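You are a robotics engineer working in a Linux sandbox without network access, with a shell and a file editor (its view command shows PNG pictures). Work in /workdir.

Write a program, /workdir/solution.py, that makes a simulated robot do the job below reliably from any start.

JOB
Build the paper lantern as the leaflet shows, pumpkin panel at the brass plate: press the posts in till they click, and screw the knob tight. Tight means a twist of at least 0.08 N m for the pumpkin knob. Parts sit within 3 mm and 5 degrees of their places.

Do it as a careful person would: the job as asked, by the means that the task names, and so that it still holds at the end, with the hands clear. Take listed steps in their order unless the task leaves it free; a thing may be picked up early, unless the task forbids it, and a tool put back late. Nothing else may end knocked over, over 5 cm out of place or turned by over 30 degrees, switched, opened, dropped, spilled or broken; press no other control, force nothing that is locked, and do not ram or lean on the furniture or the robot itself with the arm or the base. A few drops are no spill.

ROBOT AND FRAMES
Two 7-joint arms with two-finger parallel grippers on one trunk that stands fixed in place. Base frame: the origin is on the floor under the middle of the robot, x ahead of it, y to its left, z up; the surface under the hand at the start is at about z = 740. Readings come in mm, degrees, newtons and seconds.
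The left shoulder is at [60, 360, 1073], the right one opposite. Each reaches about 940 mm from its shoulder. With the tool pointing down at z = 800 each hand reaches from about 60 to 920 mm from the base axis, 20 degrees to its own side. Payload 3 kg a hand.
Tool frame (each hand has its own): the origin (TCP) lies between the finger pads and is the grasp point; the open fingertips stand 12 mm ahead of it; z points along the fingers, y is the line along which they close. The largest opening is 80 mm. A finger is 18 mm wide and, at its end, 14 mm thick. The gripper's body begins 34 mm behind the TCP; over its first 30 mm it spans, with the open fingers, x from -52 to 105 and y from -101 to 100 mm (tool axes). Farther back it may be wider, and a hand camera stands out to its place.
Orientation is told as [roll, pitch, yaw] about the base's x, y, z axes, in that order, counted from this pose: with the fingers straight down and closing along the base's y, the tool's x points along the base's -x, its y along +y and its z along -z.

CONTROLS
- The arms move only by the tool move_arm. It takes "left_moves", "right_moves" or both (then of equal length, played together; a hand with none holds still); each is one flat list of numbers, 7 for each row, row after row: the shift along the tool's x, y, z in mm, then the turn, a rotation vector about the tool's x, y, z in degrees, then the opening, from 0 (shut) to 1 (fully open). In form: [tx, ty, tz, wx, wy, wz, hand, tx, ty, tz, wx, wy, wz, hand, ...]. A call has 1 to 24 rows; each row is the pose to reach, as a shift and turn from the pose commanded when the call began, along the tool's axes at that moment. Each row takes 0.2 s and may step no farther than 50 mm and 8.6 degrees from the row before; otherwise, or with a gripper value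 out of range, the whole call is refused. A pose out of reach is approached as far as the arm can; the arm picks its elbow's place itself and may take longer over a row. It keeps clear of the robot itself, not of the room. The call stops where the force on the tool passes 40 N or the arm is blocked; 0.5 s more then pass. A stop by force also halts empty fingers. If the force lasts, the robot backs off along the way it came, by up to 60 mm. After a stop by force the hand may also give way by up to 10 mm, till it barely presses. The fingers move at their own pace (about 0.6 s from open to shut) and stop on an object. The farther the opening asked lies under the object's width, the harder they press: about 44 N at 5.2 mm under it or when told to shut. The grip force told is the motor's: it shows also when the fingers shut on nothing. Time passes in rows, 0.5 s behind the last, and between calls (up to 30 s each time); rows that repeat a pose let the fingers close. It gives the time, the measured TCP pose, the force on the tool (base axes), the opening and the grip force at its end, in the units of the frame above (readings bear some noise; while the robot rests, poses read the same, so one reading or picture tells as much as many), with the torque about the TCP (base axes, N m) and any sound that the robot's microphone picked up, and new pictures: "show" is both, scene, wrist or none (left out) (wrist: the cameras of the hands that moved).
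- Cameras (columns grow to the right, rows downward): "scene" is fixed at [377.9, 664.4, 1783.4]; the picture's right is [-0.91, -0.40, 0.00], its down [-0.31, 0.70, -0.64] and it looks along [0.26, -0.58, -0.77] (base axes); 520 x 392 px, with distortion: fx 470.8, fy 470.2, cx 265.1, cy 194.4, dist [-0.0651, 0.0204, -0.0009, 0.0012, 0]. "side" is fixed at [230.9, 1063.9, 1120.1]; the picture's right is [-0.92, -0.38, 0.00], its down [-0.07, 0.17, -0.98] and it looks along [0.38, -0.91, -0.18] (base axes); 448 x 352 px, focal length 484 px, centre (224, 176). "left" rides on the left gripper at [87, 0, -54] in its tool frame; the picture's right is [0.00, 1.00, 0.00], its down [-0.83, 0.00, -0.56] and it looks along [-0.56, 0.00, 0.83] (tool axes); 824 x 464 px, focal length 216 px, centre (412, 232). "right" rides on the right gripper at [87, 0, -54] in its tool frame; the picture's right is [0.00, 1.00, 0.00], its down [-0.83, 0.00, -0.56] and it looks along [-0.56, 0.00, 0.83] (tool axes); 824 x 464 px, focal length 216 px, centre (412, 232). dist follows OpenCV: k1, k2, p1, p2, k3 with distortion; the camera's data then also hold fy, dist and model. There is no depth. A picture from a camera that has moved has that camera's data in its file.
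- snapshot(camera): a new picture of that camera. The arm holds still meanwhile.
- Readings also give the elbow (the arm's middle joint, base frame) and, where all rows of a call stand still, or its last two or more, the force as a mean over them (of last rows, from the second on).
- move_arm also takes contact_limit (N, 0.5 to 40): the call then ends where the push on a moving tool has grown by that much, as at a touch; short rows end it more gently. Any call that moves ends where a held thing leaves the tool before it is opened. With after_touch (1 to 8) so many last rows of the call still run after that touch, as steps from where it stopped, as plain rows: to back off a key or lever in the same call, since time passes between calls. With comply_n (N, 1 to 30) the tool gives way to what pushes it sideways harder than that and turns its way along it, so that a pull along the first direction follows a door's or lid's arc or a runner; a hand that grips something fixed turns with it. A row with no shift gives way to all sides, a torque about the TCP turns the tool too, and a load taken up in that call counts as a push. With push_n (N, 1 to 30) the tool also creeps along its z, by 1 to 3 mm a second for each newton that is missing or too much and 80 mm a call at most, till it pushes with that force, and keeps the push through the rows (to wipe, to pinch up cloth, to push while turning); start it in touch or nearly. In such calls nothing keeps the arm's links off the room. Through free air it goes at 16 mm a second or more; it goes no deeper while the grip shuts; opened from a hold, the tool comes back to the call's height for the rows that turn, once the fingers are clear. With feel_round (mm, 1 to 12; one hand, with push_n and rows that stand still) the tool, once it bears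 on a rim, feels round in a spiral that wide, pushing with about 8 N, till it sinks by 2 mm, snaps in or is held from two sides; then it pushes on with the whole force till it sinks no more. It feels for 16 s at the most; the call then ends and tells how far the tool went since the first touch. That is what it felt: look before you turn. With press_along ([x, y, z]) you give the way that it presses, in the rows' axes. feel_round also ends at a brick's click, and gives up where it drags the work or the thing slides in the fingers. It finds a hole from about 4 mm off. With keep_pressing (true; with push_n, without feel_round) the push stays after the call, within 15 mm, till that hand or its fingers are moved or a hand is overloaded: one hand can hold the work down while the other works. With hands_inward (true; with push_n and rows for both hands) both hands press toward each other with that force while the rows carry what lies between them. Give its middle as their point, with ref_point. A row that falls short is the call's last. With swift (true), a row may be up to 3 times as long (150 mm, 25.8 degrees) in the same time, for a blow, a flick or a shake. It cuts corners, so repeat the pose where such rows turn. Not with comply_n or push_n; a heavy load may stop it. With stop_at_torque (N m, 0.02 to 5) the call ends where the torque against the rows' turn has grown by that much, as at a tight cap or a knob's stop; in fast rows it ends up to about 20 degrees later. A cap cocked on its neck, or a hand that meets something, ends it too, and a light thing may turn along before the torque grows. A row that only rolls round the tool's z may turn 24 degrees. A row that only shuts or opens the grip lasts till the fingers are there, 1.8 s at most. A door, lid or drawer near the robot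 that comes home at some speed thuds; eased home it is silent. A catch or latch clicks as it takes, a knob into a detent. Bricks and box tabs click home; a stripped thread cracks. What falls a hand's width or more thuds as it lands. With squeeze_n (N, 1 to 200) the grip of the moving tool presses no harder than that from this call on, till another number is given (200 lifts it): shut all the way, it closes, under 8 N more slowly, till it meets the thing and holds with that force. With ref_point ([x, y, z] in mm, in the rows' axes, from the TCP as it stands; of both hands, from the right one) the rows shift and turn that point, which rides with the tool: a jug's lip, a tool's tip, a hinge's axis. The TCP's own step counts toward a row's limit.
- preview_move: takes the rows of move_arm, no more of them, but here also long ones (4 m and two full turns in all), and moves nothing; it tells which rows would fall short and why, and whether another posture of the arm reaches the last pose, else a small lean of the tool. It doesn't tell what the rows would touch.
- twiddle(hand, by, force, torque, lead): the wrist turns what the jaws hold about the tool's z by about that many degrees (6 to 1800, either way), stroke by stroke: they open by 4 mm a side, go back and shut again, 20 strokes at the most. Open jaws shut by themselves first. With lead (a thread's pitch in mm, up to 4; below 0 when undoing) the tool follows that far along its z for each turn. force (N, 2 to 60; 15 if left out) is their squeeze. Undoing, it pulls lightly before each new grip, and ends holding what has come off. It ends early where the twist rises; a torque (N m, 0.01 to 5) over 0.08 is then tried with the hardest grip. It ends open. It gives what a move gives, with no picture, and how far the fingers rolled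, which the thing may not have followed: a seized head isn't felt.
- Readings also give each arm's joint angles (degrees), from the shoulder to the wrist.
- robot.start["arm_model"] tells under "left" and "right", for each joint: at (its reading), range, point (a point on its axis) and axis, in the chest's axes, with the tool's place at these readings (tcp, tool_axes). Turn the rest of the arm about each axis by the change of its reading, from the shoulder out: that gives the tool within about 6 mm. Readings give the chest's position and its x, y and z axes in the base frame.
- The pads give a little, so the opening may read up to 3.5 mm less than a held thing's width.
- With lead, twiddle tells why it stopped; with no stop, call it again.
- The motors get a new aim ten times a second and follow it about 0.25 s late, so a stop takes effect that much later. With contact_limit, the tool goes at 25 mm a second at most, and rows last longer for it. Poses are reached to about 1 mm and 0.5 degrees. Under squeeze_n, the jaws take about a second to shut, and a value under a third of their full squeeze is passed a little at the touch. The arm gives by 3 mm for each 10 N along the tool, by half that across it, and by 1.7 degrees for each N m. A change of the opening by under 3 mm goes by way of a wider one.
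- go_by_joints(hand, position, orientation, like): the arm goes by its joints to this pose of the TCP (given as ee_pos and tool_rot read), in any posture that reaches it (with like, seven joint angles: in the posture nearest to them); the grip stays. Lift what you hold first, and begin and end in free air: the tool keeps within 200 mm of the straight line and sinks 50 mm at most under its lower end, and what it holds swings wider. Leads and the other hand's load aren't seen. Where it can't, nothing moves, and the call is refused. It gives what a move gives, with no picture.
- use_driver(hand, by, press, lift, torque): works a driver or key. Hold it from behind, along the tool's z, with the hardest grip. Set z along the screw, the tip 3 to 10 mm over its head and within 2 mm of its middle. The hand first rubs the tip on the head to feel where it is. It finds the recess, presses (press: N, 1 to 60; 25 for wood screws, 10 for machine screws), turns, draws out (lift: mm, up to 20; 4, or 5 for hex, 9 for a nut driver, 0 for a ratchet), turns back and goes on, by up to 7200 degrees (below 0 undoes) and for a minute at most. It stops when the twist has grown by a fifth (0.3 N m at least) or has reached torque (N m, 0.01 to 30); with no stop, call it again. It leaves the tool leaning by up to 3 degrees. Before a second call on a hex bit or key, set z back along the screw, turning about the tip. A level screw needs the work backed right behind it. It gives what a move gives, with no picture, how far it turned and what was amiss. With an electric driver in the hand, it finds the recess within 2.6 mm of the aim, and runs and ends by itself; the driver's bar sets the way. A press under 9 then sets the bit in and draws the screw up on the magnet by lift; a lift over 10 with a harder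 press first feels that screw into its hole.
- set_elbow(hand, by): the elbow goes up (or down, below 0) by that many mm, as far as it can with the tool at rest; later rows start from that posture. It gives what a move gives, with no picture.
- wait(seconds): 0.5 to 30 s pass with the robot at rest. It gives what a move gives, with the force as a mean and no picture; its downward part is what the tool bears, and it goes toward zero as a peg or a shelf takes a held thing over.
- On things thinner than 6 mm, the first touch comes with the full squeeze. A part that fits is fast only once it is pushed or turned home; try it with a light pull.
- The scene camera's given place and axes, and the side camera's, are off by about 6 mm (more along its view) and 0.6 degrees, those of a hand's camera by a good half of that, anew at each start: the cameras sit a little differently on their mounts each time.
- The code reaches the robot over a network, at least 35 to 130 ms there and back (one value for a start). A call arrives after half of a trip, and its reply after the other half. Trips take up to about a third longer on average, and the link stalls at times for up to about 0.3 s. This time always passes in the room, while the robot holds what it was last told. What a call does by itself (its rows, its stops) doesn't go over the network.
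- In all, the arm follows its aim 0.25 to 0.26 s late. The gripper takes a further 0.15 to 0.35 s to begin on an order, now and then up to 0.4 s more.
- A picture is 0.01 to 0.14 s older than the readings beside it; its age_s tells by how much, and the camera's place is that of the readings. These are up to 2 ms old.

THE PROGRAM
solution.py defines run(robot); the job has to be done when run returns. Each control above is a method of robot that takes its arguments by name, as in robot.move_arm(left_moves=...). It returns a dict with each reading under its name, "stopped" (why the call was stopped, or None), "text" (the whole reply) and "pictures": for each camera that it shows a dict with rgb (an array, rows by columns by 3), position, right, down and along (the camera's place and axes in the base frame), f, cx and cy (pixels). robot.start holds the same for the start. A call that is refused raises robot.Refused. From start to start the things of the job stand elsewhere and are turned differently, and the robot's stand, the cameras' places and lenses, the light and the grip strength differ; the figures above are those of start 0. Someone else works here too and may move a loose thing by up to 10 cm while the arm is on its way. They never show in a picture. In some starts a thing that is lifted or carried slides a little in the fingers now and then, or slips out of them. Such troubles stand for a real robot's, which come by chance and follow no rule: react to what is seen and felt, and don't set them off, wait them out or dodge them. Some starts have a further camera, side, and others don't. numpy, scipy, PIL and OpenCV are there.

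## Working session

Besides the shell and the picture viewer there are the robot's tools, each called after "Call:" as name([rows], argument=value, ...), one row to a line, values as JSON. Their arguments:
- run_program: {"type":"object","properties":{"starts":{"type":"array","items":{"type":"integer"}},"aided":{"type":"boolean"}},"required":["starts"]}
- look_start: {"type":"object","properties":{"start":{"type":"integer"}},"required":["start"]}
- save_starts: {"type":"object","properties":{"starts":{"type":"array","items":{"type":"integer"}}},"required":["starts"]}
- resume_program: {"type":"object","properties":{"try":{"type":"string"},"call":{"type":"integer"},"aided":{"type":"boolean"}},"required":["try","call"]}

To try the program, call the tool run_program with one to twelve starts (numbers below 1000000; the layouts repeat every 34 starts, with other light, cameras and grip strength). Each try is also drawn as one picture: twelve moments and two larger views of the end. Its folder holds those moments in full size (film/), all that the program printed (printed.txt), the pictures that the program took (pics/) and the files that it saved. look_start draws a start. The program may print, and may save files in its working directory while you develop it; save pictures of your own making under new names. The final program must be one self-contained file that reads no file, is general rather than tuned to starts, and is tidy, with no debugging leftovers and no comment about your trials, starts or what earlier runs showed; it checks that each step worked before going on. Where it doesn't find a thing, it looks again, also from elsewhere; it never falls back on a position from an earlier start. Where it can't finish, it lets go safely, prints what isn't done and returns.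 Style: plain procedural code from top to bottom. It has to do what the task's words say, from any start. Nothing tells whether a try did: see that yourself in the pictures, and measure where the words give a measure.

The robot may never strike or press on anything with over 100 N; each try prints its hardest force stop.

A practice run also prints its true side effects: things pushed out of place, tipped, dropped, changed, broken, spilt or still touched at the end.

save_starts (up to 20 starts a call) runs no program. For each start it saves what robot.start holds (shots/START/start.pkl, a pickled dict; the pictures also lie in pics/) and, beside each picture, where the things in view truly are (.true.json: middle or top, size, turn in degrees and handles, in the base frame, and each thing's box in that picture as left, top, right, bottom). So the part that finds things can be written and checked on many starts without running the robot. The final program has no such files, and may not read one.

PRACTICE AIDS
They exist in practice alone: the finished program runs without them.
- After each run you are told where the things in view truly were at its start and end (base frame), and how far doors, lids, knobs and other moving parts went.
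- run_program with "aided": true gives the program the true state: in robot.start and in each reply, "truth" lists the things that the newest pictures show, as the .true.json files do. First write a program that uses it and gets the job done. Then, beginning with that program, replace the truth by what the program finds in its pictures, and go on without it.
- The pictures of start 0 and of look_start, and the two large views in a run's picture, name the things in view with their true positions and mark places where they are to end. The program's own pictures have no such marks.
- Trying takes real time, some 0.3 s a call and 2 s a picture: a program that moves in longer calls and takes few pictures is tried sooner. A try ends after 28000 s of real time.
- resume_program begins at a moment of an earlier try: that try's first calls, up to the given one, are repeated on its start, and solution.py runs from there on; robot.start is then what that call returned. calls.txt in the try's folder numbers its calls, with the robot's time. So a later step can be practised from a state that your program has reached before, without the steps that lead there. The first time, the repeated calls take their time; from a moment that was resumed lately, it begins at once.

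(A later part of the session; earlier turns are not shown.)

```bash
cd /workdir && sed -n 520,990p solution.py
```

```text
link = {"robot": None, "reply": None, "sounds": ""}
aims, aim_weights, openings = {}, {}, {}


class Stuck(Exception):
    """The job can't go on."""


def pointing_down(x, y, z, yaw=0.0, tilt=0.0):
    """A tool pose. The tilt leans the hand toward its camera."""
    return upright(x, y, z, yaw) @ pose(turn=(0, -tilt, 0)) @ DOWN


def above(tool, rise):
    """The tool pose, raised within the plane of its pads."""
    up = (0, 0, 1) - tool[2, 1] * tool[:3, 1]
    return shifted(tool, *(rise * up / np.linalg.norm(up)))


def reading(hand, name):
    return np.array(link["reply"][f"{hand}_{name}"], float)


def tool_pose(hand):
    turn = Rotation.from_euler("xyz", reading(hand, "tool_rot"), degrees=True).as_rotvec(degrees=True)
    return pose(reading(hand, "ee_pos"), turn) @ DOWN


def take_aim(hand):
    """Takes the measured pose for the commanded one."""
    aims[hand], aim_weights[hand] = tool_pose(hand), 1


def command(control, **arguments):
    reply = link["reply"] = getattr(link["robot"], control)(**arguments)
    link["sounds"] += " ".join(line for line in reply["text"].splitlines() if line.startswith("heard"))
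    return reply


def stance(hand, tool):
    """The tool's position, its lean about x and y, and its yaw counted within the wrist's range."""
    axis = np.cross((0, 0, -1), tool[:3, 2])
    lean = axis / (np.linalg.norm(axis) + 1e-12) * lean_of(tool)
    middle = wrist_middle(hand, tool)
    yaw = (yaw_of(pose(turn=-lean) @ tool @ DOWN) - middle + 180) % 360 - 180 + middle
    return np.r_[tool[:3, 3], lean[:2], yaw]


def bearing(hand, where):
    x, y, _ = where[:3, 3] - SHOULDERS[hand]
    return np.degrees(np.arctan2(y, x))


def wrist_middle(hand, tool):
    """The yaw at which the wrist is in the middle of its range."""
    return bearing(hand, tool) + 45 * MIRROR[hand]


def spare_reach(hand, tool):
    wrist = tool[:3, 3] - 207 * tool[:3, 2] - SHOULDERS[hand]
    along = wrist @ tool[:3, 2]
    return 716 - np.hypot(along, np.sqrt(wrist @ wrist - along ** 2) - 88)


def can_reach(hand, tool, stretch):
    return spare_reach(hand, tool) > -stretch and abs(stance(hand, tool)[5] - wrist_middle(hand, tool)) < 148


def drawn_in(hand, tool):
    """The pose, drawn toward the shoulder until it is within reach."""
    inward = SHOULDERS[hand][:2] - tool[:2, 3]
    for _ in range(3):
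        tool = shifted(tool, *(inward / np.linalg.norm(inward) * max(0, -spare_reach(hand, tool))))
    return tool


def play(hand, poses, **options):
    """Sends the poses as rows, and keeps track of the commanded pose. True if all were reached."""
    for first in range(0, len(poses), 20):
        batch = poses[first:first + 20]
        steps = [inverse(aims[hand]) @ p for p in batch]
        rows = [float(v) for s in steps for v in (*s[:3, 3], *turn_of(s), openings[hand] / 80)]
        reply = command("move_arm", **{hand + "_moves": rows}, **options)
        if reply["stopped"] or "out of reach" in reply["text"]:
            take_aim(hand)
            return False
        aims[hand] = batch[-1]
        if np.linalg.norm(reading(hand, "ft_force")) < 2.5:
            aim_weights[hand] = min(aim_weights[hand] + 1, 8)
            miss = inverse(aims[hand]) @ tool_pose(hand)
            aims[hand] = aims[hand] @ pose(miss[:3, 3] / aim_weights[hand], turn_of(miss) / aim_weights[hand])
    return True


def move(hand, *way, step=45.0, turn=7.5, **options):
    """Goes through the poses in straight lines."""
    poses, start = [], stance(hand, aims[hand])
    for target in way:
        end = stance(hand, target)
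        distance, angle = np.linalg.norm((end - start).reshape(2, 3), axis=1)
        count = int(np.ceil(max(distance / step, angle / turn)))
        poses += [pose(v[:3], (v[3], v[4], 0)) @ upright(0, 0, 0, v[5]) @ DOWN
                  for v in np.linspace(start, end, count + 1)[1:]]
        start = end
    return play(hand, poses, **options)


def elbow_swing(hand):
    """How far the elbow stands off the upright plane through the shoulder and the wrist."""
    wrist = aims[hand] @ pose((0, 0, -207))
    return abs(carried(upright(0, 0, 0, -bearing(hand, wrist)), reading(hand, "elbow") - SHOULDERS[hand])[1])


def set_opening(hand, opening, **options):
    openings[hand] = opening
    play(hand, [aims[hand]] * 5, **options)
    return float(reading(hand, "width"))


def look(hand):
    picture = link["robot"].snapshot(camera=hand)["pictures"][hand]
    return make_view(hand, picture, tool_pose(hand), float(reading(hand, "width")))


# ---------------------------------------------------------------- finding

# Poses (x, y, z, yaw), counted from the mat's middle, from which the right hand's camera overlooks
# its side of the table. The left hand's are their mirror images.
LOOKOUTS = [(50, -330, 265, 90), (-150, -330, 285, 0), (-170, -130, 285, 0)]
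FURTHER_LOOKOUTS = [(50, -200, 265, 0), (-130, -330, 265, 90), (-90, -80, 265, 130), (-200, -200, 265, -45)]
FIRST_LOOKOUTS = [(560, -130, 1030, 0), (480, -200, 1100, 0), (640, -250, 1050, 45)]
RESTS = {"left": (430, 340, 1060), "right": (430, -340, 1060)}
REST_JOINTS = [0, -31, 0, 150, 0, 60, 0]

things = {}


def body_of(name):
    return placed(things[name]["shape"], things[name]["pose"])


def scenery(*left_out):
    return [p for name, thing in things.items() if "pose" in thing and name not in left_out for p in body_of(name)]


def held_by(hand):
    return [name for name, thing in things.items() if thing["hand"] == hand]


def rest(hand):
    """Takes the hand out of the other's way, and its elbow back on top, away from the wall."""
    home = pointing_down(*RESTS[hand])
    if apart(aims[hand], home) > 5 and travel(hand, home) and elbow_swing(hand) > 30:
        with contextlib.suppress(link["robot"].Refused):
            command("go_by_joints", hand=hand, position=list(RESTS[hand]), orientation=[0, 0, 0], like=REST_JOINTS)
        take_aim(hand)


def travel(hand, target):
    """Takes the hand, and what it holds, to the target, over the top of everything on the table."""
    if apart(target, pose(RESTS[hand])) > 5 and not held_by(OTHER[hand]):
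        rest(OTHER[hand])
    if apart(aims[hand], target) > 12 or angle_between(aims[hand], target) > 6:
        held = held_by(hand)
        load = [p for name in held for p in placed(things[name]["shape"], things[name]["held"])]
        points = np.vstack([p["points"] for p in gripper_shape(80) + load])
        hang = max(-(points @ tool[2, :3]).min() for tool in (aims[hand], target)) + (35 if held else 15)
        level = max([MAT_Z + 130] + [p["points"][:, 2].max() for p in scenery("leaflet", *held)]) + hang
        if not move(hand, *[drawn_in(hand, shifted(t, z=max(0, level - t[2, 3]))) for t in (aims[hand], target)]):
            return False
        if elbow_swing(hand) > 75:
            command("set_elbow", hand=hand, by=150)
            take_aim(hand)
    return move(hand, target)


def look_from(hand, tool):
    travel(hand, drawn_in(hand, tool))
    return look(hand)


def overlook(hand, spots):
    side, mat = MIRROR[hand], things["mat"]["pose"]
    return [look_from(hand, mat @ pointing_down(x, side * y, z, side * yaw)) for x, y, z, yaw in spots]


def views_round(hand, where):
    middle = upright(*where[:2, 3], MAT_Z, bearing(hand, where))
    return [look_from(hand, middle @ upright(0, 0, 0, MIRROR[hand] * yaw) @ pointing_down(-short, 0, z))
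            for yaw, short, z in ((-70, 20, 165), (0, 10, 235), (0, 60, 165), (110, 20, 165))]


def fit_edges(name, views, start):
    """The pose near the start that suits the views best, and the share of the outline that fits."""
    thing = things[name]
    shape, others, reaches = thing["shape"] + thing["stand"], scenery(name), (8, 5, 3, 2, 1.5)
    fits = [refine(views, shape, others, start, thing["spread"], reaches)]
    if fits[0][1] < 0.85:
        fits += [refine(views, shape, others, start @ lean, thing["spread"], reaches) for lean in thing["leans"]]
    return max(fits, key=lambda item: item[1])


def best_pose(name, views, centre, span):
    """The pose of the thing on which the two clearest views agree, or None."""
    thing = things[name]
    shape, others = thing["shape"] + thing["stand"], scenery(name)
    starts, found = [], []
    for view in views:
        for score, start in search(view, shape, others, centre, span, thing["yaws"])[:2]:
            if score > thing["least_match"] - 0.2 and all(apart(start, other) > 8 for other in starts):
                starts.append(start)
    for start in starts:
        where, share = fit_edges(name, views, start)
        scores = sorted(match(view, placed(shape, where), others)[0] for view in views)[-2:]
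        middle = carried(where, [thing["shape"][0]["points"].mean(axis=0)])
        possible = clearance(middle, others) > -3 and middle[0, 0] > things["mat"]["pose"][0, 3] + TABLE_FRONT
        if possible and share > 0.3 and scores[-1] > thing["least_match"] and scores[0] > thing["least_match"] - 0.15:
            found.append((sum(scores) + share, where))
    return max(found, key=lambda item: item[0])[1] if found else None


def look_closer(name, views):
    """Goes round the place where the thing's colour shows unaccounted for. Returns the thing's pose
    there, also if it lies on something or has toppled, or None."""
    thing, mat = things[name], things["mat"]["pose"]
    topples = bool(thing["side_grip"])
    if topples:
        thing["spread"] = (3, 3, 3, 3, 3, 5)
        thing["shape"] = [dict(p, colour="grey") if p["colour"] == "dark" else p for p in thing["shape"]]
    main, turning = thing["shape"][0], np.array([topples, topples, 1])
    low, high = main["points"].min(axis=0) * (1, 1, 0), main["points"].max(axis=0)
    middle = (low + high) / 2
    marks = frame_marks(low - middle, high - middle)

    def maps_of(seen, doubtful):
        return [(view, evidence(view, main["colour"], scenery(name, "stands"), mat, doubtful)) for view in seen]

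    maps = maps_of(views, 0)
    grid = carried(mat, list(itertools.product(*(np.arange(-s, s, 6) for s in TABLE_SPAN), range(0, 160, 6))))
    places = grid[np.argsort(-votes_for(grid, maps))[:300]].repeat(10, axis=0)
    turns = Rotation.random(len(places), random_state=0).as_rotvec(degrees=True) * turning
    rough = settle(marks, maps, np.array([pose(*start) for start in zip(places, turns)]), 15, turning)[1]
    close = views_round("left" if rough[1, 3] > 0 else "right", rough)
    score, rough = settle(marks, maps_of(views + 3 * close, 0.5), rough[None], 6, turning)
    if name.startswith("post"):
        rough = rough @ upright(0, 0, 0, np.degrees(np.arctan2(rough[2, 0], -rough[2, 1])))
    starts = [rough @ pose(turn=(flip, 0, 0)) @ pose(-middle) for flip in ((0, 180) if topples else (0,))]
    fits = [fit_edges(name, close, start) for start in starts]
    where, share = max(fits, key=lambda item: item[1])
    return where if score > 0.15 and share > 0.5 else None


def find(name, views=()):
    """Searches the whole table for the thing, with more views from elsewhere until it shows."""
    thing = things[name]
    thing.pop("pose", None)
    views = list(views)
    for spots in ([] if views else LOOKOUTS, FURTHER_LOOKOUTS):
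        views += overlook("right", spots) + overlook("left", spots)
        where = best_pose(name, views, upright(*things["mat"]["pose"][:2, 3], thing["level"]), TABLE_SPAN)
        if where is not None:
            break
    if where is None and name != "foot":
        where = look_closer(name, views)
    if where is None:
        raise Stuck(f"the {name} is not to be found")
    thing["pose"] = where


def measure(name, view):
    """Measures the thing from close by, also if it has been moved. False if it is not near."""
    thing = things[name]
    where, share = fit_edges(name, [view], thing["pose"])
    score = match(view, placed(thing["shape"], where), scenery(name))[0]
    if share < 0.5 or (share < 0.7 and score < 0.5):
        centre = upright(*thing["pose"][:2, 3], thing["level"], yaw_of(thing["pose"]))
        where = best_pose(name, [view], centre, (130, 130))
    if where is not None:
        thing["pose"] = where
    return where is not None


def turn_plate_forward(views):
    """Of the foot's four sides, the one that isn't dark has the brass plate."""
    plate = corners((-60, -57, -55), (-15, -5, 5, 15), (FOOT_TOP,))
    things["foot"]["pose"] = min((things["foot"]["pose"] @ upright(0, 0, 0, yaw) for yaw in (0, 90, 180, 270)),
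                                 key=lambda side: sum(colour_at(v, "dark", carried(side, plate)).sum() for v in views))


def calibrate(hand, wide_views):
    """Finds how the hand's camera sits on its mount, from views all round the foot."""
    for _ in range(3):
        foot = things["foot"]["pose"]
        views = views_round(hand, foot)
        mounts[hand] = CAMERA_MOUNT.copy()
        where, _ = refine(views + wide_views, FOOT, [], foot, (10, 10, 0, 0, 0, 5), (12, 8, 5, 3, 2, 1.5, 1.5),
                          with_mount=True)
        shares = [refine([view], FOOT, [], where, (0.2, 0.2, 0, 0, 0, 0.1), (1.5,))[1] for view in views]
        if min(shares) > 0.45:
            things["foot"]["pose"] = where
            turn_plate_forward(views)
            return
        wide_views = overlook(hand, LOOKOUTS)
        find("foot", wide_views)
    raise Stuck(f"the {hand} camera's views of the foot don't agree")


def find_mat(views):
    """The pose of the cutting mat, from the ground that shows its colour, or None."""
    xs, ys = np.arange(400, 1050, 3.0), np.arange(-700, 700, 3.0)
    ground = np.stack([*np.meshgrid(xs, ys, indexing="ij"), np.full((len(xs), len(ys)), MAT_Z)], axis=-1)
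    green = np.any([colour_at(view, "mat", ground) for view in views], axis=0).astype(np.uint8)
    green = cv2.morphologyEx(green, cv2.MORPH_OPEN, np.ones((7, 7)))
    if not green.any():
        return None
    _, patches = cv2.connectedComponents(cv2.dilate(green, np.ones((11, 11))))
    largest = (green > 0) & (patches == np.bincount(patches[green > 0]).argmax())
    middle, size, angle = cv2.minAreaRect(ground[largest][:, :2].astype(np.float32))
    return upright(*middle, MAT_Z, (angle + 45) % 90 - 45) if np.allclose(sorted(size), 2 * MAT_HALF, atol=50) else None


def survey():
    """Calibrates both cameras and finds the mat, the leaflet and every part."""
    views = []
    for spot in FIRST_LOOKOUTS:
        views.append(look_from("right", pointing_down(*spot)))
        mat = find_mat(views)
        if mat is not None:
            break
    else:
        raise Stuck("the mat is not to be found")
    things.update(mat=part([], pose=mat), stands=part([], pose=np.eye(4)))
    views = overlook("right", LOOKOUTS)
    find("foot", views)
    calibrate("right", views)
    views += overlook("left", LOOKOUTS)
    calibrate("left", views[len(LOOKOUTS):])
    closer = find_mat(views)
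    things["mat"]["pose"] = mat = mat if closer is None else closer
    leaflets = [item for view in views for item in search(view, LEAFLET, [], mat @ upright(200, 0, -6), (90, 330))[:1]]
    if leaflets:
        things["leaflet"] = part(LEAFLET, pose=max(leaflets, key=lambda item: item[0])[1])
    for name in sorted(list(kit())[1:], key=lambda name: -np.ptp(things[name]["shape"][0]["points"], axis=0).sum()):
        find(name, views)
        things["stands"]["shape"] += placed(things[name]["stand"], things[name]["pose"])
        things[name]["stand"] = []
    posts = [name for name in things if name.startswith("post")]
    for name, where in zip(posts, sorted((things[name]["pose"] for name in posts), key=lambda p: p[1, 3])):
        things[name]["pose"] = where
    for thing in things.values():
        thing["first_pose"] = thing["pose"]


# ---------------------------------------------------------------- planning

def surface_points(shape, spacing=6.0):
    points = []
    for p in shape:
        for a, b, c in p["points"][ConvexHull(p["points"]).simplices]:
            count = int(max(np.linalg.norm([a - b, b - c, c - a], axis=1)) / spacing) + 1
            points += [a + (i * (b - a) + j * (c - a)) / count for i in range(count + 1) for j in range(count + 1 - i)]
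    points = np.array(points)
    return points[np.unique((points / (0.7 * spacing)).round(), axis=0, return_index=True)[1]]


BODY_POINTS = surface_points(HAND_BODY)
FINGER_POINTS = surface_points(gripper_shape(0)[-2:], 4.0)


def clearance(points, pieces, limit=20.0):
    """How far the points stay from the pieces, up to the limit."""
    low, high = points.min(axis=0) - limit, points.max(axis=0) + limit
    for p in pieces:
        if p["planes"] is not None and (p["points"].max(axis=0) > low).all() and (p["points"].min(axis=0) < high).all():
            limit = min(limit, (points @ p["planes"][:, :3].T + p["planes"][:, 3]).max(axis=1).min())
    return limit


def comes_down_clear(tool, opening, others, own, margin):
    """Whether the hand can come down to this pose round the own pieces, clear of all else."""
    finger = FINGER_POINTS + (0, opening / 2, 0)
    fingers, body = carried(tool, np.vstack([finger, finger * (1, -1, 1)])), carried(tool, BODY_POINTS)
    underside = min(p["points"][:, 2].min() for p in own)
    if fingers[:, 2].min() < min(underside - 1, MAT_Z + 1) or body[:, 2].min() < MAT_Z + margin:
        return False
    up = (above(tool, 1) - tool)[:3, 3]
    return all(clearance(fingers + rise * up, others, margin) >= margin
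               and clearance(body + rise * up, others + own, margin) >= margin for rise in (0, 20, 45, 75, 105))


def grips(thing):
    """The ways to grip the thing, the plainest first. The grip is the tool's pose in the thing's
    frame once it is held; the offset leads from there to the pose at which the fingers shut."""
    def oddness(way):
        hand, yaw, tilt, slide, aside, scoop = way
        turned = abs((yaw_of(thing["pose"]) + yaw + 180) % 360 - 180)
        slope = abs(thing["pose"][2, :2] @ (-np.sin(np.radians(yaw)), np.cos(np.radians(yaw))))
        return (40 * thing["hands"].index(hand) + turned / 40 + 200 * max(0, slope - 0.05) + abs(scoop)
                + abs(tilt - thing["tilts"][0]) + abs(slide[0]) / 2 + 3 * abs(slide[1]) + abs(aside))

    ways = itertools.product(*(thing[key] for key in ("hands", "grip_yaws", "tilts", "slides", "asides", "scoops")))
    for hand, yaw, tilt, slide, aside, scoop in sorted(ways, key=oddness):
        aside += 6 * np.tan(np.radians(scoop))
        yield {"hand": hand, "yaw": yaw, "scoop": scoop, "opening": min(80, thing["opening"] + 2 * abs(aside)),
               "grip": upright(0, 0, thing["height"], yaw) @ pointing_down(slide[0], 0, slide[1], 0, tilt),
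               "offset": pose((0, 0, TIP_DEPTH), (scoop, 0, 0)) @ pose((0, aside, -TIP_DEPTH))}


def plan_grip(name, goal, failed=(), **facts):
    """A grip, unlike the failed ones, with which a hand can take the thing and put it at the goal,
    if there is one. The facts override the thing's own. None if there is no such grip."""
    thing = {**things[name], **facts}
    at_start, at_goal = scenery(name), scenery(name, "giver")

    def works(where, tool, opening, rise, others):
        return (lean_of(tool) < 60 and all(can_reach(plan["hand"], above(tool, up), stretch) for up in (0, rise))
                and comes_down_clear(tool, opening, others, placed(thing["shape"], where), margin))

    def is_like(old):
        return (plan["hand"] == old["hand"] and angle_between(plan["grip"], old["grip"]) < 20
                and np.linalg.norm((plan["grip"] - old["grip"])[:3, 3]) < 8)

    for margin, stretch in ((9.0, 0.0), (4.0, 0.0), (2.0, 0.0), (2.0, 2.5)):
        for plan in grips(thing):
            tool = thing["pose"] @ plan["grip"] @ plan["offset"]
            if any(map(is_like, failed)) or not works(thing["pose"], tool, plan["opening"], 50, at_start):
                continue
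            if goal is None:
                return plan
            for turn in (0,) if thing["has_front"] else np.array([0, 90, -90, 180]) - plan["yaw"]:
                where = goal @ upright(0, 0, 3, turn)
                if works(where, where @ plan["grip"], things[name]["opening"], thing["depth"] + 30, at_goal):
                    return dict(plan, turn=turn)
    return None


def mat_spots(border, step):
    xs, ys = (np.arange(-half, half, step) for half in MAT_HALF - border)
    return [things["mat"]["pose"] @ upright(x, y, 0) for x in xs for y in ys]


def in_the_way(name, where, spot):
    """Whether the loose thing, standing there, would hinder the foot's move to the spot or the work there."""
    radius = np.linalg.norm(things[name]["shape"][0]["points"][:, :2], axis=1).max() + (30 if name == "roof" else 0)
    track = np.linspace(things["foot"]["pose"][:2, 3], spot[:2, 3], 12)
    return abs(track - where[:2, 3]).max(axis=1).min() < 72 + radius or apart(where, spot) < 115 + 0.7 * radius


def choose_spot():
    """Where on the mat to build: near the foot, with room, and where both hands reach every side."""
    fixed = [thing["pose"] for name, thing in things.items() if "post" in name or "panel" in name]

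    def drawback(spot):
        reach = min(spare_reach("left", spot @ pointing_down(47, 0, 240)),
                    spare_reach("right", spot @ pointing_down(0, 47, 240)))
        return (apart(spot, things["foot"]["pose"]) + 30 * max(0, 4 - reach)
                + 100 * sum(in_the_way(name, things[name]["pose"], spot) for name in LOOSE))

    return min((spot for spot in mat_spots(70, 6.0) if min(apart(spot, other) for other in fixed) > 112), key=drawback)


def parking_spots(name, spot):
    """Free places on the mat for a loose thing, the roomiest first."""
    others = [p["points"][:, :2] for p in scenery(name, "leaflet")]
    border = 90 if name == "roof" else 30

    def merit(where):
        room = min(np.linalg.norm(np.clip(where[:2, 3], p.min(axis=0), p.max(axis=0)) - where[:2, 3]) for p in others)
        return min(room, border + 60) + 0.3 * min(apart(where, spot), 180) - 0.05 * apart(where, things[name]["pose"])
```

```bash
cd /workdir && sed -n 990,1415p solution.py
```

```text
    return sorted((where for where in mat_spots(border, 15.0) if not in_the_way(name, where, spot)
                   and spare_reach("right", where @ pointing_down(0, 0, 20)) > 10), key=merit, reverse=True)[:3]


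def lying_spots(name):
    """Free places on the mat where a toppled post can be taken by its side, the roomiest first."""
    thing, others, points = things[name], scenery(name), surface_points(POST, 15.0)
    if plan_grip(name, None, **thing["park_grip"]) is None:
        return
    lying = pose((0, 64, 8.9), (90, 0, 0))
    spots = [spot @ upright(0, 0, 0, yaw) @ lying for spot in mat_spots(50, 30.0) for yaw in range(0, 360, 45)]
    rooms = [(clearance(carried(where, points), others, 40), where) for where in spots]
    for room, where in sorted(rooms, key=lambda item: apart(item[1], thing["pose"]) / 20 - item[0]):
        if room > 15 and plan_grip(name, None, pose=where, **thing["side_grip"]):
            yield where


# ---------------------------------------------------------------- handling

def raise_hand(hand, rise, step=10):
    move(hand, drawn_in(hand, above(aims[hand], rise)), step=step)


def approach(name, plan):
    """Brings the open hand round the thing, measuring it on the way. False if it has moved."""
    thing, hand = things[name], plan["hand"]
    grip = plan["grip"] @ plan["offset"]
    planned = thing["pose"]
    top = max(p["points"][:, 2].max() for p in body_of(name)) - (planned @ grip)[2, 3]
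    openings[hand] = plan["opening"]
    for rise in (max(top + 35, MAT_Z + 160 - (planned @ grip)[2, 3]), top + 22, 0):
        target = above(thing["pose"] @ grip, rise)
        if rise > top + 22:
            arrived = travel(hand, drawn_in(hand, target))
        else:
            arrived = move(hand, target, step=5, contact_limit=4)
        if not measure(name, look(hand)):
            if not thing["hand"]:
                find(name)
            return False
        moved = apart(thing["pose"], planned) > 8 or angle_between(planned, thing["pose"]) > 10
        if moved or not arrived:
            return False
    return apart(thing["pose"] @ grip, tool_pose(hand)) < 2.5


def holds(name, hand):
    width = things[name]["width"]
    return abs(reading(hand, "width") - width) < min(2, width / 2)


def close_on(name, plan):
    """Shuts the hand and works out how the thing lies in it. False if the width is not the thing's.
    A panel that is scooped up swings in between the pads as they rise with a light squeeze."""
    thing, hand = things[name], plan["hand"]
    slack = inverse(tool_pose(hand)) @ thing["pose"] @ plan["grip"] @ plan["offset"]
    if plan["scoop"]:
        set_opening(hand, 0, squeeze_n=5)
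        raise_hand(hand, 110, step=4)
    set_opening(hand, 0, squeeze_n=thing["squeeze"])
    if not holds(name, hand):
        set_opening(hand, plan["opening"])
        return False
    held = pose(slack[:3, 3] * (1, 0, 1), (0, turn_of(slack)[1], 0)) @ inverse(plan["grip"])
    thing.update({key: kit()[name][key] for key in ("shape", "spread", "leans")},
                 hand=hand, held=held, taken_from=tool_pose(hand) @ held)
    return True


def let_go(name, hand):
    thing = things[name]
    thing.update(hand=None, pose=tool_pose(hand) @ thing["held"])
    set_opening(hand, thing["opening"])
    raise_hand(hand, 45)


def pick(name, goal, **facts):
    """Takes the thing with a grip that suits the goal. Returns the plan, or None if there is no such grip."""
    tried = []
    for _ in range(7):
        plan = plan_grip(name, goal, tried[1:], **facts) or plan_grip(name, goal, **facts)
        if plan is None:
            return None
        if approach(name, plan) and close_on(name, plan):
            return plan
        tried.append(plan)
        raise_hand(plan["hand"], 45)
    raise Stuck(f"the {name} can't be gripped")


def lift(name, hand):
    raise_hand(hand, 26, step=6)
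    return holds(name, hand)


def carry(name, hand, where):
    """Takes the held thing to this pose. False if it is lost on the way."""
    travel(hand, drawn_in(hand, where @ inverse(things[name]["held"])))
    return holds(name, hand)


def measure_held(name, hand):
    """Measures how the thing lies in the hand. Where it fits badly there, it may have slid or swung,
    which the other hand's camera helps to tell from the side. Returns this hand's view."""
    thing, view = things[name], look(hand)
    tool, shape, others = view["tool"], placed(thing["shape"], thing["held"]), scenery(name)
    fine, rough = (0.5, 0.3, 0.7, 0.1, 0.3, 0.2), (0.7, 0.4, 1.5, 0.1, 0.7, 0.2)
    where, share = refine([view], shape, others, tool, fine, (3, 2, 1.5))
    if share < 0.8:
        views = [view, look(OTHER[hand])]
        views[1]["fingers"] += view["fingers"]

        def merits(at):
            return np.array([edge_share(v, placed(shape, at), others) for v in views])

        starts = [shifted(tool, z=-drop) @ pose(turn=(0, swing, 0)) for drop in range(32) for swing in thing["swings"]]
        starts.sort(key=lambda at: -merits(at).sum())
        slid = max((refine(views, shape, others, at, rough)[0] for at in starts[:5]), key=lambda at: merits(at).sum())
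        gain = merits(slid) - merits(where)
        if gain[0] > 0.15 and gain.sum() > 0.3:
            print(f"The {name} has slid in the fingers.")
            where = refine([view], shape, others, slid, fine, (3, 2, 1.5))[0]
    thing["held"] = inverse(tool) @ where @ thing["held"]
    thing["pose"] = tool @ thing["held"]
    return view


def recover(name, hand):
    """Looks for a thing that has left the hand. It may now lean, or lie on something."""
    thing = things[name]
    thing.update(hand=None, spread=np.where(kit()[name]["spread"], (5, 5, 10, 5, 5, 5), 0))
    print(f"The {name} has slipped out of the fingers.")
    set_opening(hand, thing["opening"])
    find(name)


def hand_over(name):
    """One hand takes a toppled part by its side and holds it out to the other, which takes it by
    its top. Returns the plan of the hand that had it last, or None if its side can't be got at."""
    thing = things[name]
    first = pick(name, None, **thing["side_grip"])
    if first is None:
        return None
    giver = first["hand"]
    offer = things["mat"]["pose"] @ pointing_down(-100, 0, 230, 90 * MIRROR[giver], 45)
    if not (lift(name, giver) and carry(name, giver, offer @ thing["held"])):
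        return first
    held = thing["held"]
    thing.update(pose=tool_pose(giver) @ held, spread=(0.3, 4, 4, 3, 0.2, 0.3),
                 leans=[inverse(held) @ pose(turn=(0, swing, 0)) @ held for swing in (-12, -6, 6, 12)])
    things["giver"] = part(gripper_shape(thing["width"]), pose=tool_pose(giver))
    second = pick(name, seat_of(name), hands=(OTHER[giver],))
    del things["giver"]
    if second is None:
        raise Stuck(f"the {name} can't be handed over")
    thing["taken_from"] = thing["first_pose"]
    set_opening(giver, thing["opening"])
    move(giver, aims[giver] @ pose((0, 0, -90)), step=15)
    return second


def put_down(name, hand, where):
    """Lowers the held thing at this pose until it bears, and lets go. False if it is lost on the way."""
    if not carry(name, hand, shifted(where, z=25)):
        return False
    measure_held(name, hand)
    move(hand, shifted(where, z=22) @ inverse(things[name]["held"]))
    move(hand, shifted(where, z=-10) @ inverse(things[name]["held"]), step=2, contact_limit=3)
    let_go(name, hand)
    return True


def park(name, goals):
    """Moves the thing to the first of these poses that a hand can take it to. False if there is none."""
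    for goal in goals:
        plan = pick(name, goal, **things[name]["park_grip"])
        if plan is not None:
            hand = plan["hand"]
            if not (lift(name, hand) and put_down(name, hand, goal @ upright(0, 0, 0, plan["turn"]))):
                recover(name, hand)
            elif not measure(name, look(hand)):
                find(name)
            return True
    return False


# ---------------------------------------------------------------- the leaflet's steps

STROKE = 168.0
# The twist that counts as tight (0.08 N m), with a margin for the readings' noise.
TIGHT = 0.12


def set_foot():
    """Slides the foot, by its ring, to a spot where both hands can work on it."""
    foot = things["foot"]
    spot = choose_spot()
    for _ in range(5):
        for name in LOOSE:
            if in_the_way(name, things[name]["pose"], spot) and not park(name, parking_spots(name, spot)):
                raise Stuck(f"the {name} can't be moved aside")
        if apart(foot["pose"], spot) < 4 and abs(yaw_of(inverse(spot) @ foot["pose"])) < 5:
            return
        start = foot["pose"]
        plan = pick("foot", spot)
        if plan is None:
            break
        hand = plan["hand"]
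        if apart(foot["pose"], start) < 8:
            move(hand, spot @ inverse(foot["held"]), step=6, turn=4, contact_limit=12)
        let_go("foot", hand)
        foot["pose"] = upright(*foot["pose"][:2, 3], MAT_Z, yaw_of(foot["pose"]))
        if not measure("foot", look(hand)):
            find("foot")
    raise Stuck("the foot can't be brought within reach")


def seat_of(name, turn=0):
    return things["foot"]["pose"] @ things[name]["seat"] @ upright(0, 0, 0, turn)


def above_seat(name, hand):
    return (tool_pose(hand) @ things[name]["held"])[2, 3] - seat_of(name)[2, 3]


def is_home(name, hand):
    return "snap" in link["sounds"] or above_seat(name, hand) < things[name]["leeway"]


def line_up(name, plan):
    """Brings the held part right over its seat, measuring both. False if the part is lost."""
    thing, hand = things[name], plan["hand"]
    gaps = [125, 30] if name == "tea light" else [42, 10]
    for _ in range(6):
        if not carry(name, hand, shifted(seat_of(name, plan["turn"]), z=thing["depth"] + gaps[0])):
            return False
        aimed = seat_of(name, plan["turn"]) @ inverse(thing["held"])
        if not measure("foot", measure_held(name, hand)):
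            find("foot")
        elif apart(aimed, seat_of(name, plan["turn"]) @ inverse(thing["held"])) < 5:
            gaps.pop(0)
            if not gaps:
                return True
    raise Stuck(f"the {name} can't be lined up with its seat")


def feel_for_grooves(hand):
    """Lets a panel that bears on the posts' tops feel round until it sinks."""
    downward = [float(v) for v in -aims[hand][2, :3]]
    command("move_arm", **{hand + "_moves": [0] * 14}, push_n=3, feel_round=3, press_along=downward)
    take_aim(hand)


def lower_in(name, plan, nudge):
    """Lowers the held part into its seat until it bears. A post that hasn't clicked is pressed on,
    and the knob is given its first turn."""
    thing, hand = things[name], plan["hand"]
    tool = shifted(seat_of(name, plan["turn"]) @ inverse(thing["held"]), *nudge)
    move(hand, shifted(tool, z=thing["depth"] + 5))
    if name.endswith("panel"):
        if not move(hand, shifted(tool, z=thing["depth"] - 12), step=1.5, contact_limit=thing["push"]):
            feel_for_grooves(hand)
        if above_seat(name, hand) > thing["depth"] - 7:
            return
        if not move(hand, shifted(tool, z=6), step=5, contact_limit=2 * thing["push"]):
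            return
    move(hand, shifted(tool, z=-7), step=1, contact_limit=thing["push"])
    if name.startswith("post") and "snap" not in link["sounds"] and above_seat(name, hand) < 5:
        move(hand, shifted(tool, z=-12), step=1, contact_limit=2 * thing["push"])
    if name == "knob" and above_seat(name, hand) < thing["depth"] + 2:
        move(hand, aims[hand] @ pose(turn=(0, 0, STROKE)), turn=8.4, push_n=3)
        take_aim(hand)


def bring_home(name, plan):
    """Puts the held part in its seat; after a miss it measures anew and aims a little to one side.
    False if the part is lost."""
    hand = plan["hand"]
    for nudge in [(0, 0), (0, 0), (0.9, 0), (-0.9, 0), (0, 0.9), (0, -0.9), (0, 0), (1, 1), (-1, -1), (1, -1), (-1, 1)]:
        if not line_up(name, plan):
            return False
        lower_in(name, plan, nudge)
        if not holds(name, hand):
            return False
        if not is_home(name, hand):
            measure_held(name, hand)
        if is_home(name, hand):
            return True
        print(f"The {name} has missed its seat.")
        raise_hand(hand, things[name]["depth"] + 10 - above_seat(name, hand), step=5)
    raise Stuck(f"the {name} doesn't go in")


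def resists(hand):
    """Twists on slowly, well past what counts as tight or until the pads slip. True if the knob is tight."""
    twist = 0.0
    for _ in range(8):
        play(hand, [aims[hand] @ pose(turn=(0, 0, 3))] * 8)
        twist = max(twist, reading(hand, "ft_torque")[2])
        if twist > 1.5 * TIGHT:
            break
    print(f"The knob holds a twist of {twist:.2f} N m.")
    return twist > TIGHT


def screw_tight(hand):
    """Runs the knob down its stud stroke by stroke, pressing so that the lantern doesn't turn along.
    False if the knob is lost."""
    knob = things["knob"]
    rise = above_seat("knob", hand)
    knob.update(hand=None, pose=shifted(seat_of("knob"), z=rise))
    for _ in range(24):
        set_opening(hand, knob["opening"])
        yaw = wrist_middle(hand, aims[hand]) + STROKE / 2
        move(hand, aims[hand] @ pose(turn=(0, 0, stance(hand, aims[hand])[5] - yaw)), turn=20)
        view = look(hand)
        if not measure("foot", view):
            find("foot")
        knob["pose"] = shifted(seat_of("knob"), z=rise)
        grip = pointing_down(*shifted(knob["pose"], z=knob["height"])[:3, 3], yaw)
        travel(hand, grip)
        set_opening(hand, 0, squeeze_n=knob["squeeze"])
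        if not holds("knob", hand):
            return False
        move(hand, shifted(grip, z=-3))
        if move(hand, aims[hand] @ pose(turn=(0, 0, STROKE)), turn=12, stop_at_torque=0.15):
            rise = max(0.0, rise - KNOB_PITCH * STROKE / 360)
        else:
            move(hand, shifted(aims[hand], z=-4.5), step=1.5)
            if resists(hand):
                raise_hand(hand, 4.5)
                return True
    raise Stuck("the knob doesn't get tight")


def sits(name, hand):
    """Looks whether the part sits in its seat, from another side if need be."""
    thing = things[name]
    thing["pose"] = seat_of(name)
    _, _, z, _, _, yaw = stance(hand, aims[hand])
    for yaw in (yaw, wrist_middle(hand, aims[hand]) - 45, wrist_middle(hand, aims[hand]) + 45):
        view = look_from(hand, pointing_down(*things["foot"]["pose"][:2, 3], max(z, MAT_Z + 185), yaw))
        measure("foot", view)
        thing["pose"] = seat_of(name)
        where, share = refine([view], thing["shape"], scenery(name), seat_of(name), (2, 2, 2, 0.5, 0.5, 1))
        if share > 0.55 and np.linalg.norm((where - seat_of(name))[:3, 3]) < 2.2:
            return True
    if share > 0.55:
        thing["pose"] = where
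    else:
        find(name)
    return False


def unfitted():
    return [name for name in kit() if name in things and name != "foot"]


def make_room(name):
    """Moves a part that no grip suits to a better place. If a post can't be moved either, the next
    post, which may be what is in the way, is fitted in its stead."""
    if name in LOOSE and park(name, parking_spots(name, things["foot"]["pose"])):
        return
    if name.startswith("post") and park(name, lying_spots(name)):
        return
    later = [other for other in unfitted() if other.startswith("post") and other > name]
    if not later:
        raise Stuck(f"no hand can take the {name} as it lies")
    things[name]["seat"], things[later[0]]["seat"] = things[later[0]]["seat"], things[name]["seat"]
    fit(later[0])


def fit(name):
    """Fetches the part and fits it to the lantern."""
    thing = things[name]
    for _ in range(9):
        plan = pick(name, seat_of(name))
        if plan is None and name not in LOOSE:
            plan = pick(name, seat_of(name), **thing["top_grip"]) or hand_over(name)
        if plan is None:
            make_room(name)
            continue
        hand, link["sounds"] = plan["hand"], ""
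        if name == "knob":
            plan["turn"] = wrist_middle(hand, seat_of(name)) + STROKE / 2 - yaw_of(seat_of(name) @ plan["grip"] @ DOWN)
        if not (lift(name, hand) and bring_home(name, plan) and (name != "knob" or screw_tight(hand))):
            recover(name, hand)
            continue
        let_go(name, hand)
        if sits(name, hand):
            things["foot"]["shape"] = things["foot"]["shape"] + placed(things.pop(name)["shape"], thing["seat"])
            if name == "roof":
                things["foot"]["spread"] = (5, 5, 1, 0, 0, 5)
            return
    raise Stuck(f"the {name} can't be fitted")


def clear_hands():
    """Puts back whatever a hand still holds, and takes both hands away."""
    for name, thing in things.items():
        if thing["hand"]:
            put_down(name, thing["hand"], thing["taken_from"])
    for hand in SHOULDERS:
        if openings[hand] == 0:
            set_opening(hand, 50)
            raise_hand(hand, 45)
        rest(hand)


def run(robot):
    link.update(robot=robot, reply=robot.start)
    things.clear()
    things.update(kit())
    for hand in SHOULDERS:
        take_aim(hand)
        openings[hand] = 80
    try:
        survey()
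        set_foot()
        while unfitted():
            fit(unfitted()[0])
        print("The lantern is built.")
    except (Stuck, robot.Refused) as reason:
        print(f"Stopped: {reason}. Not done: {', '.join(unfitted())}.")
    clear_hands()
```

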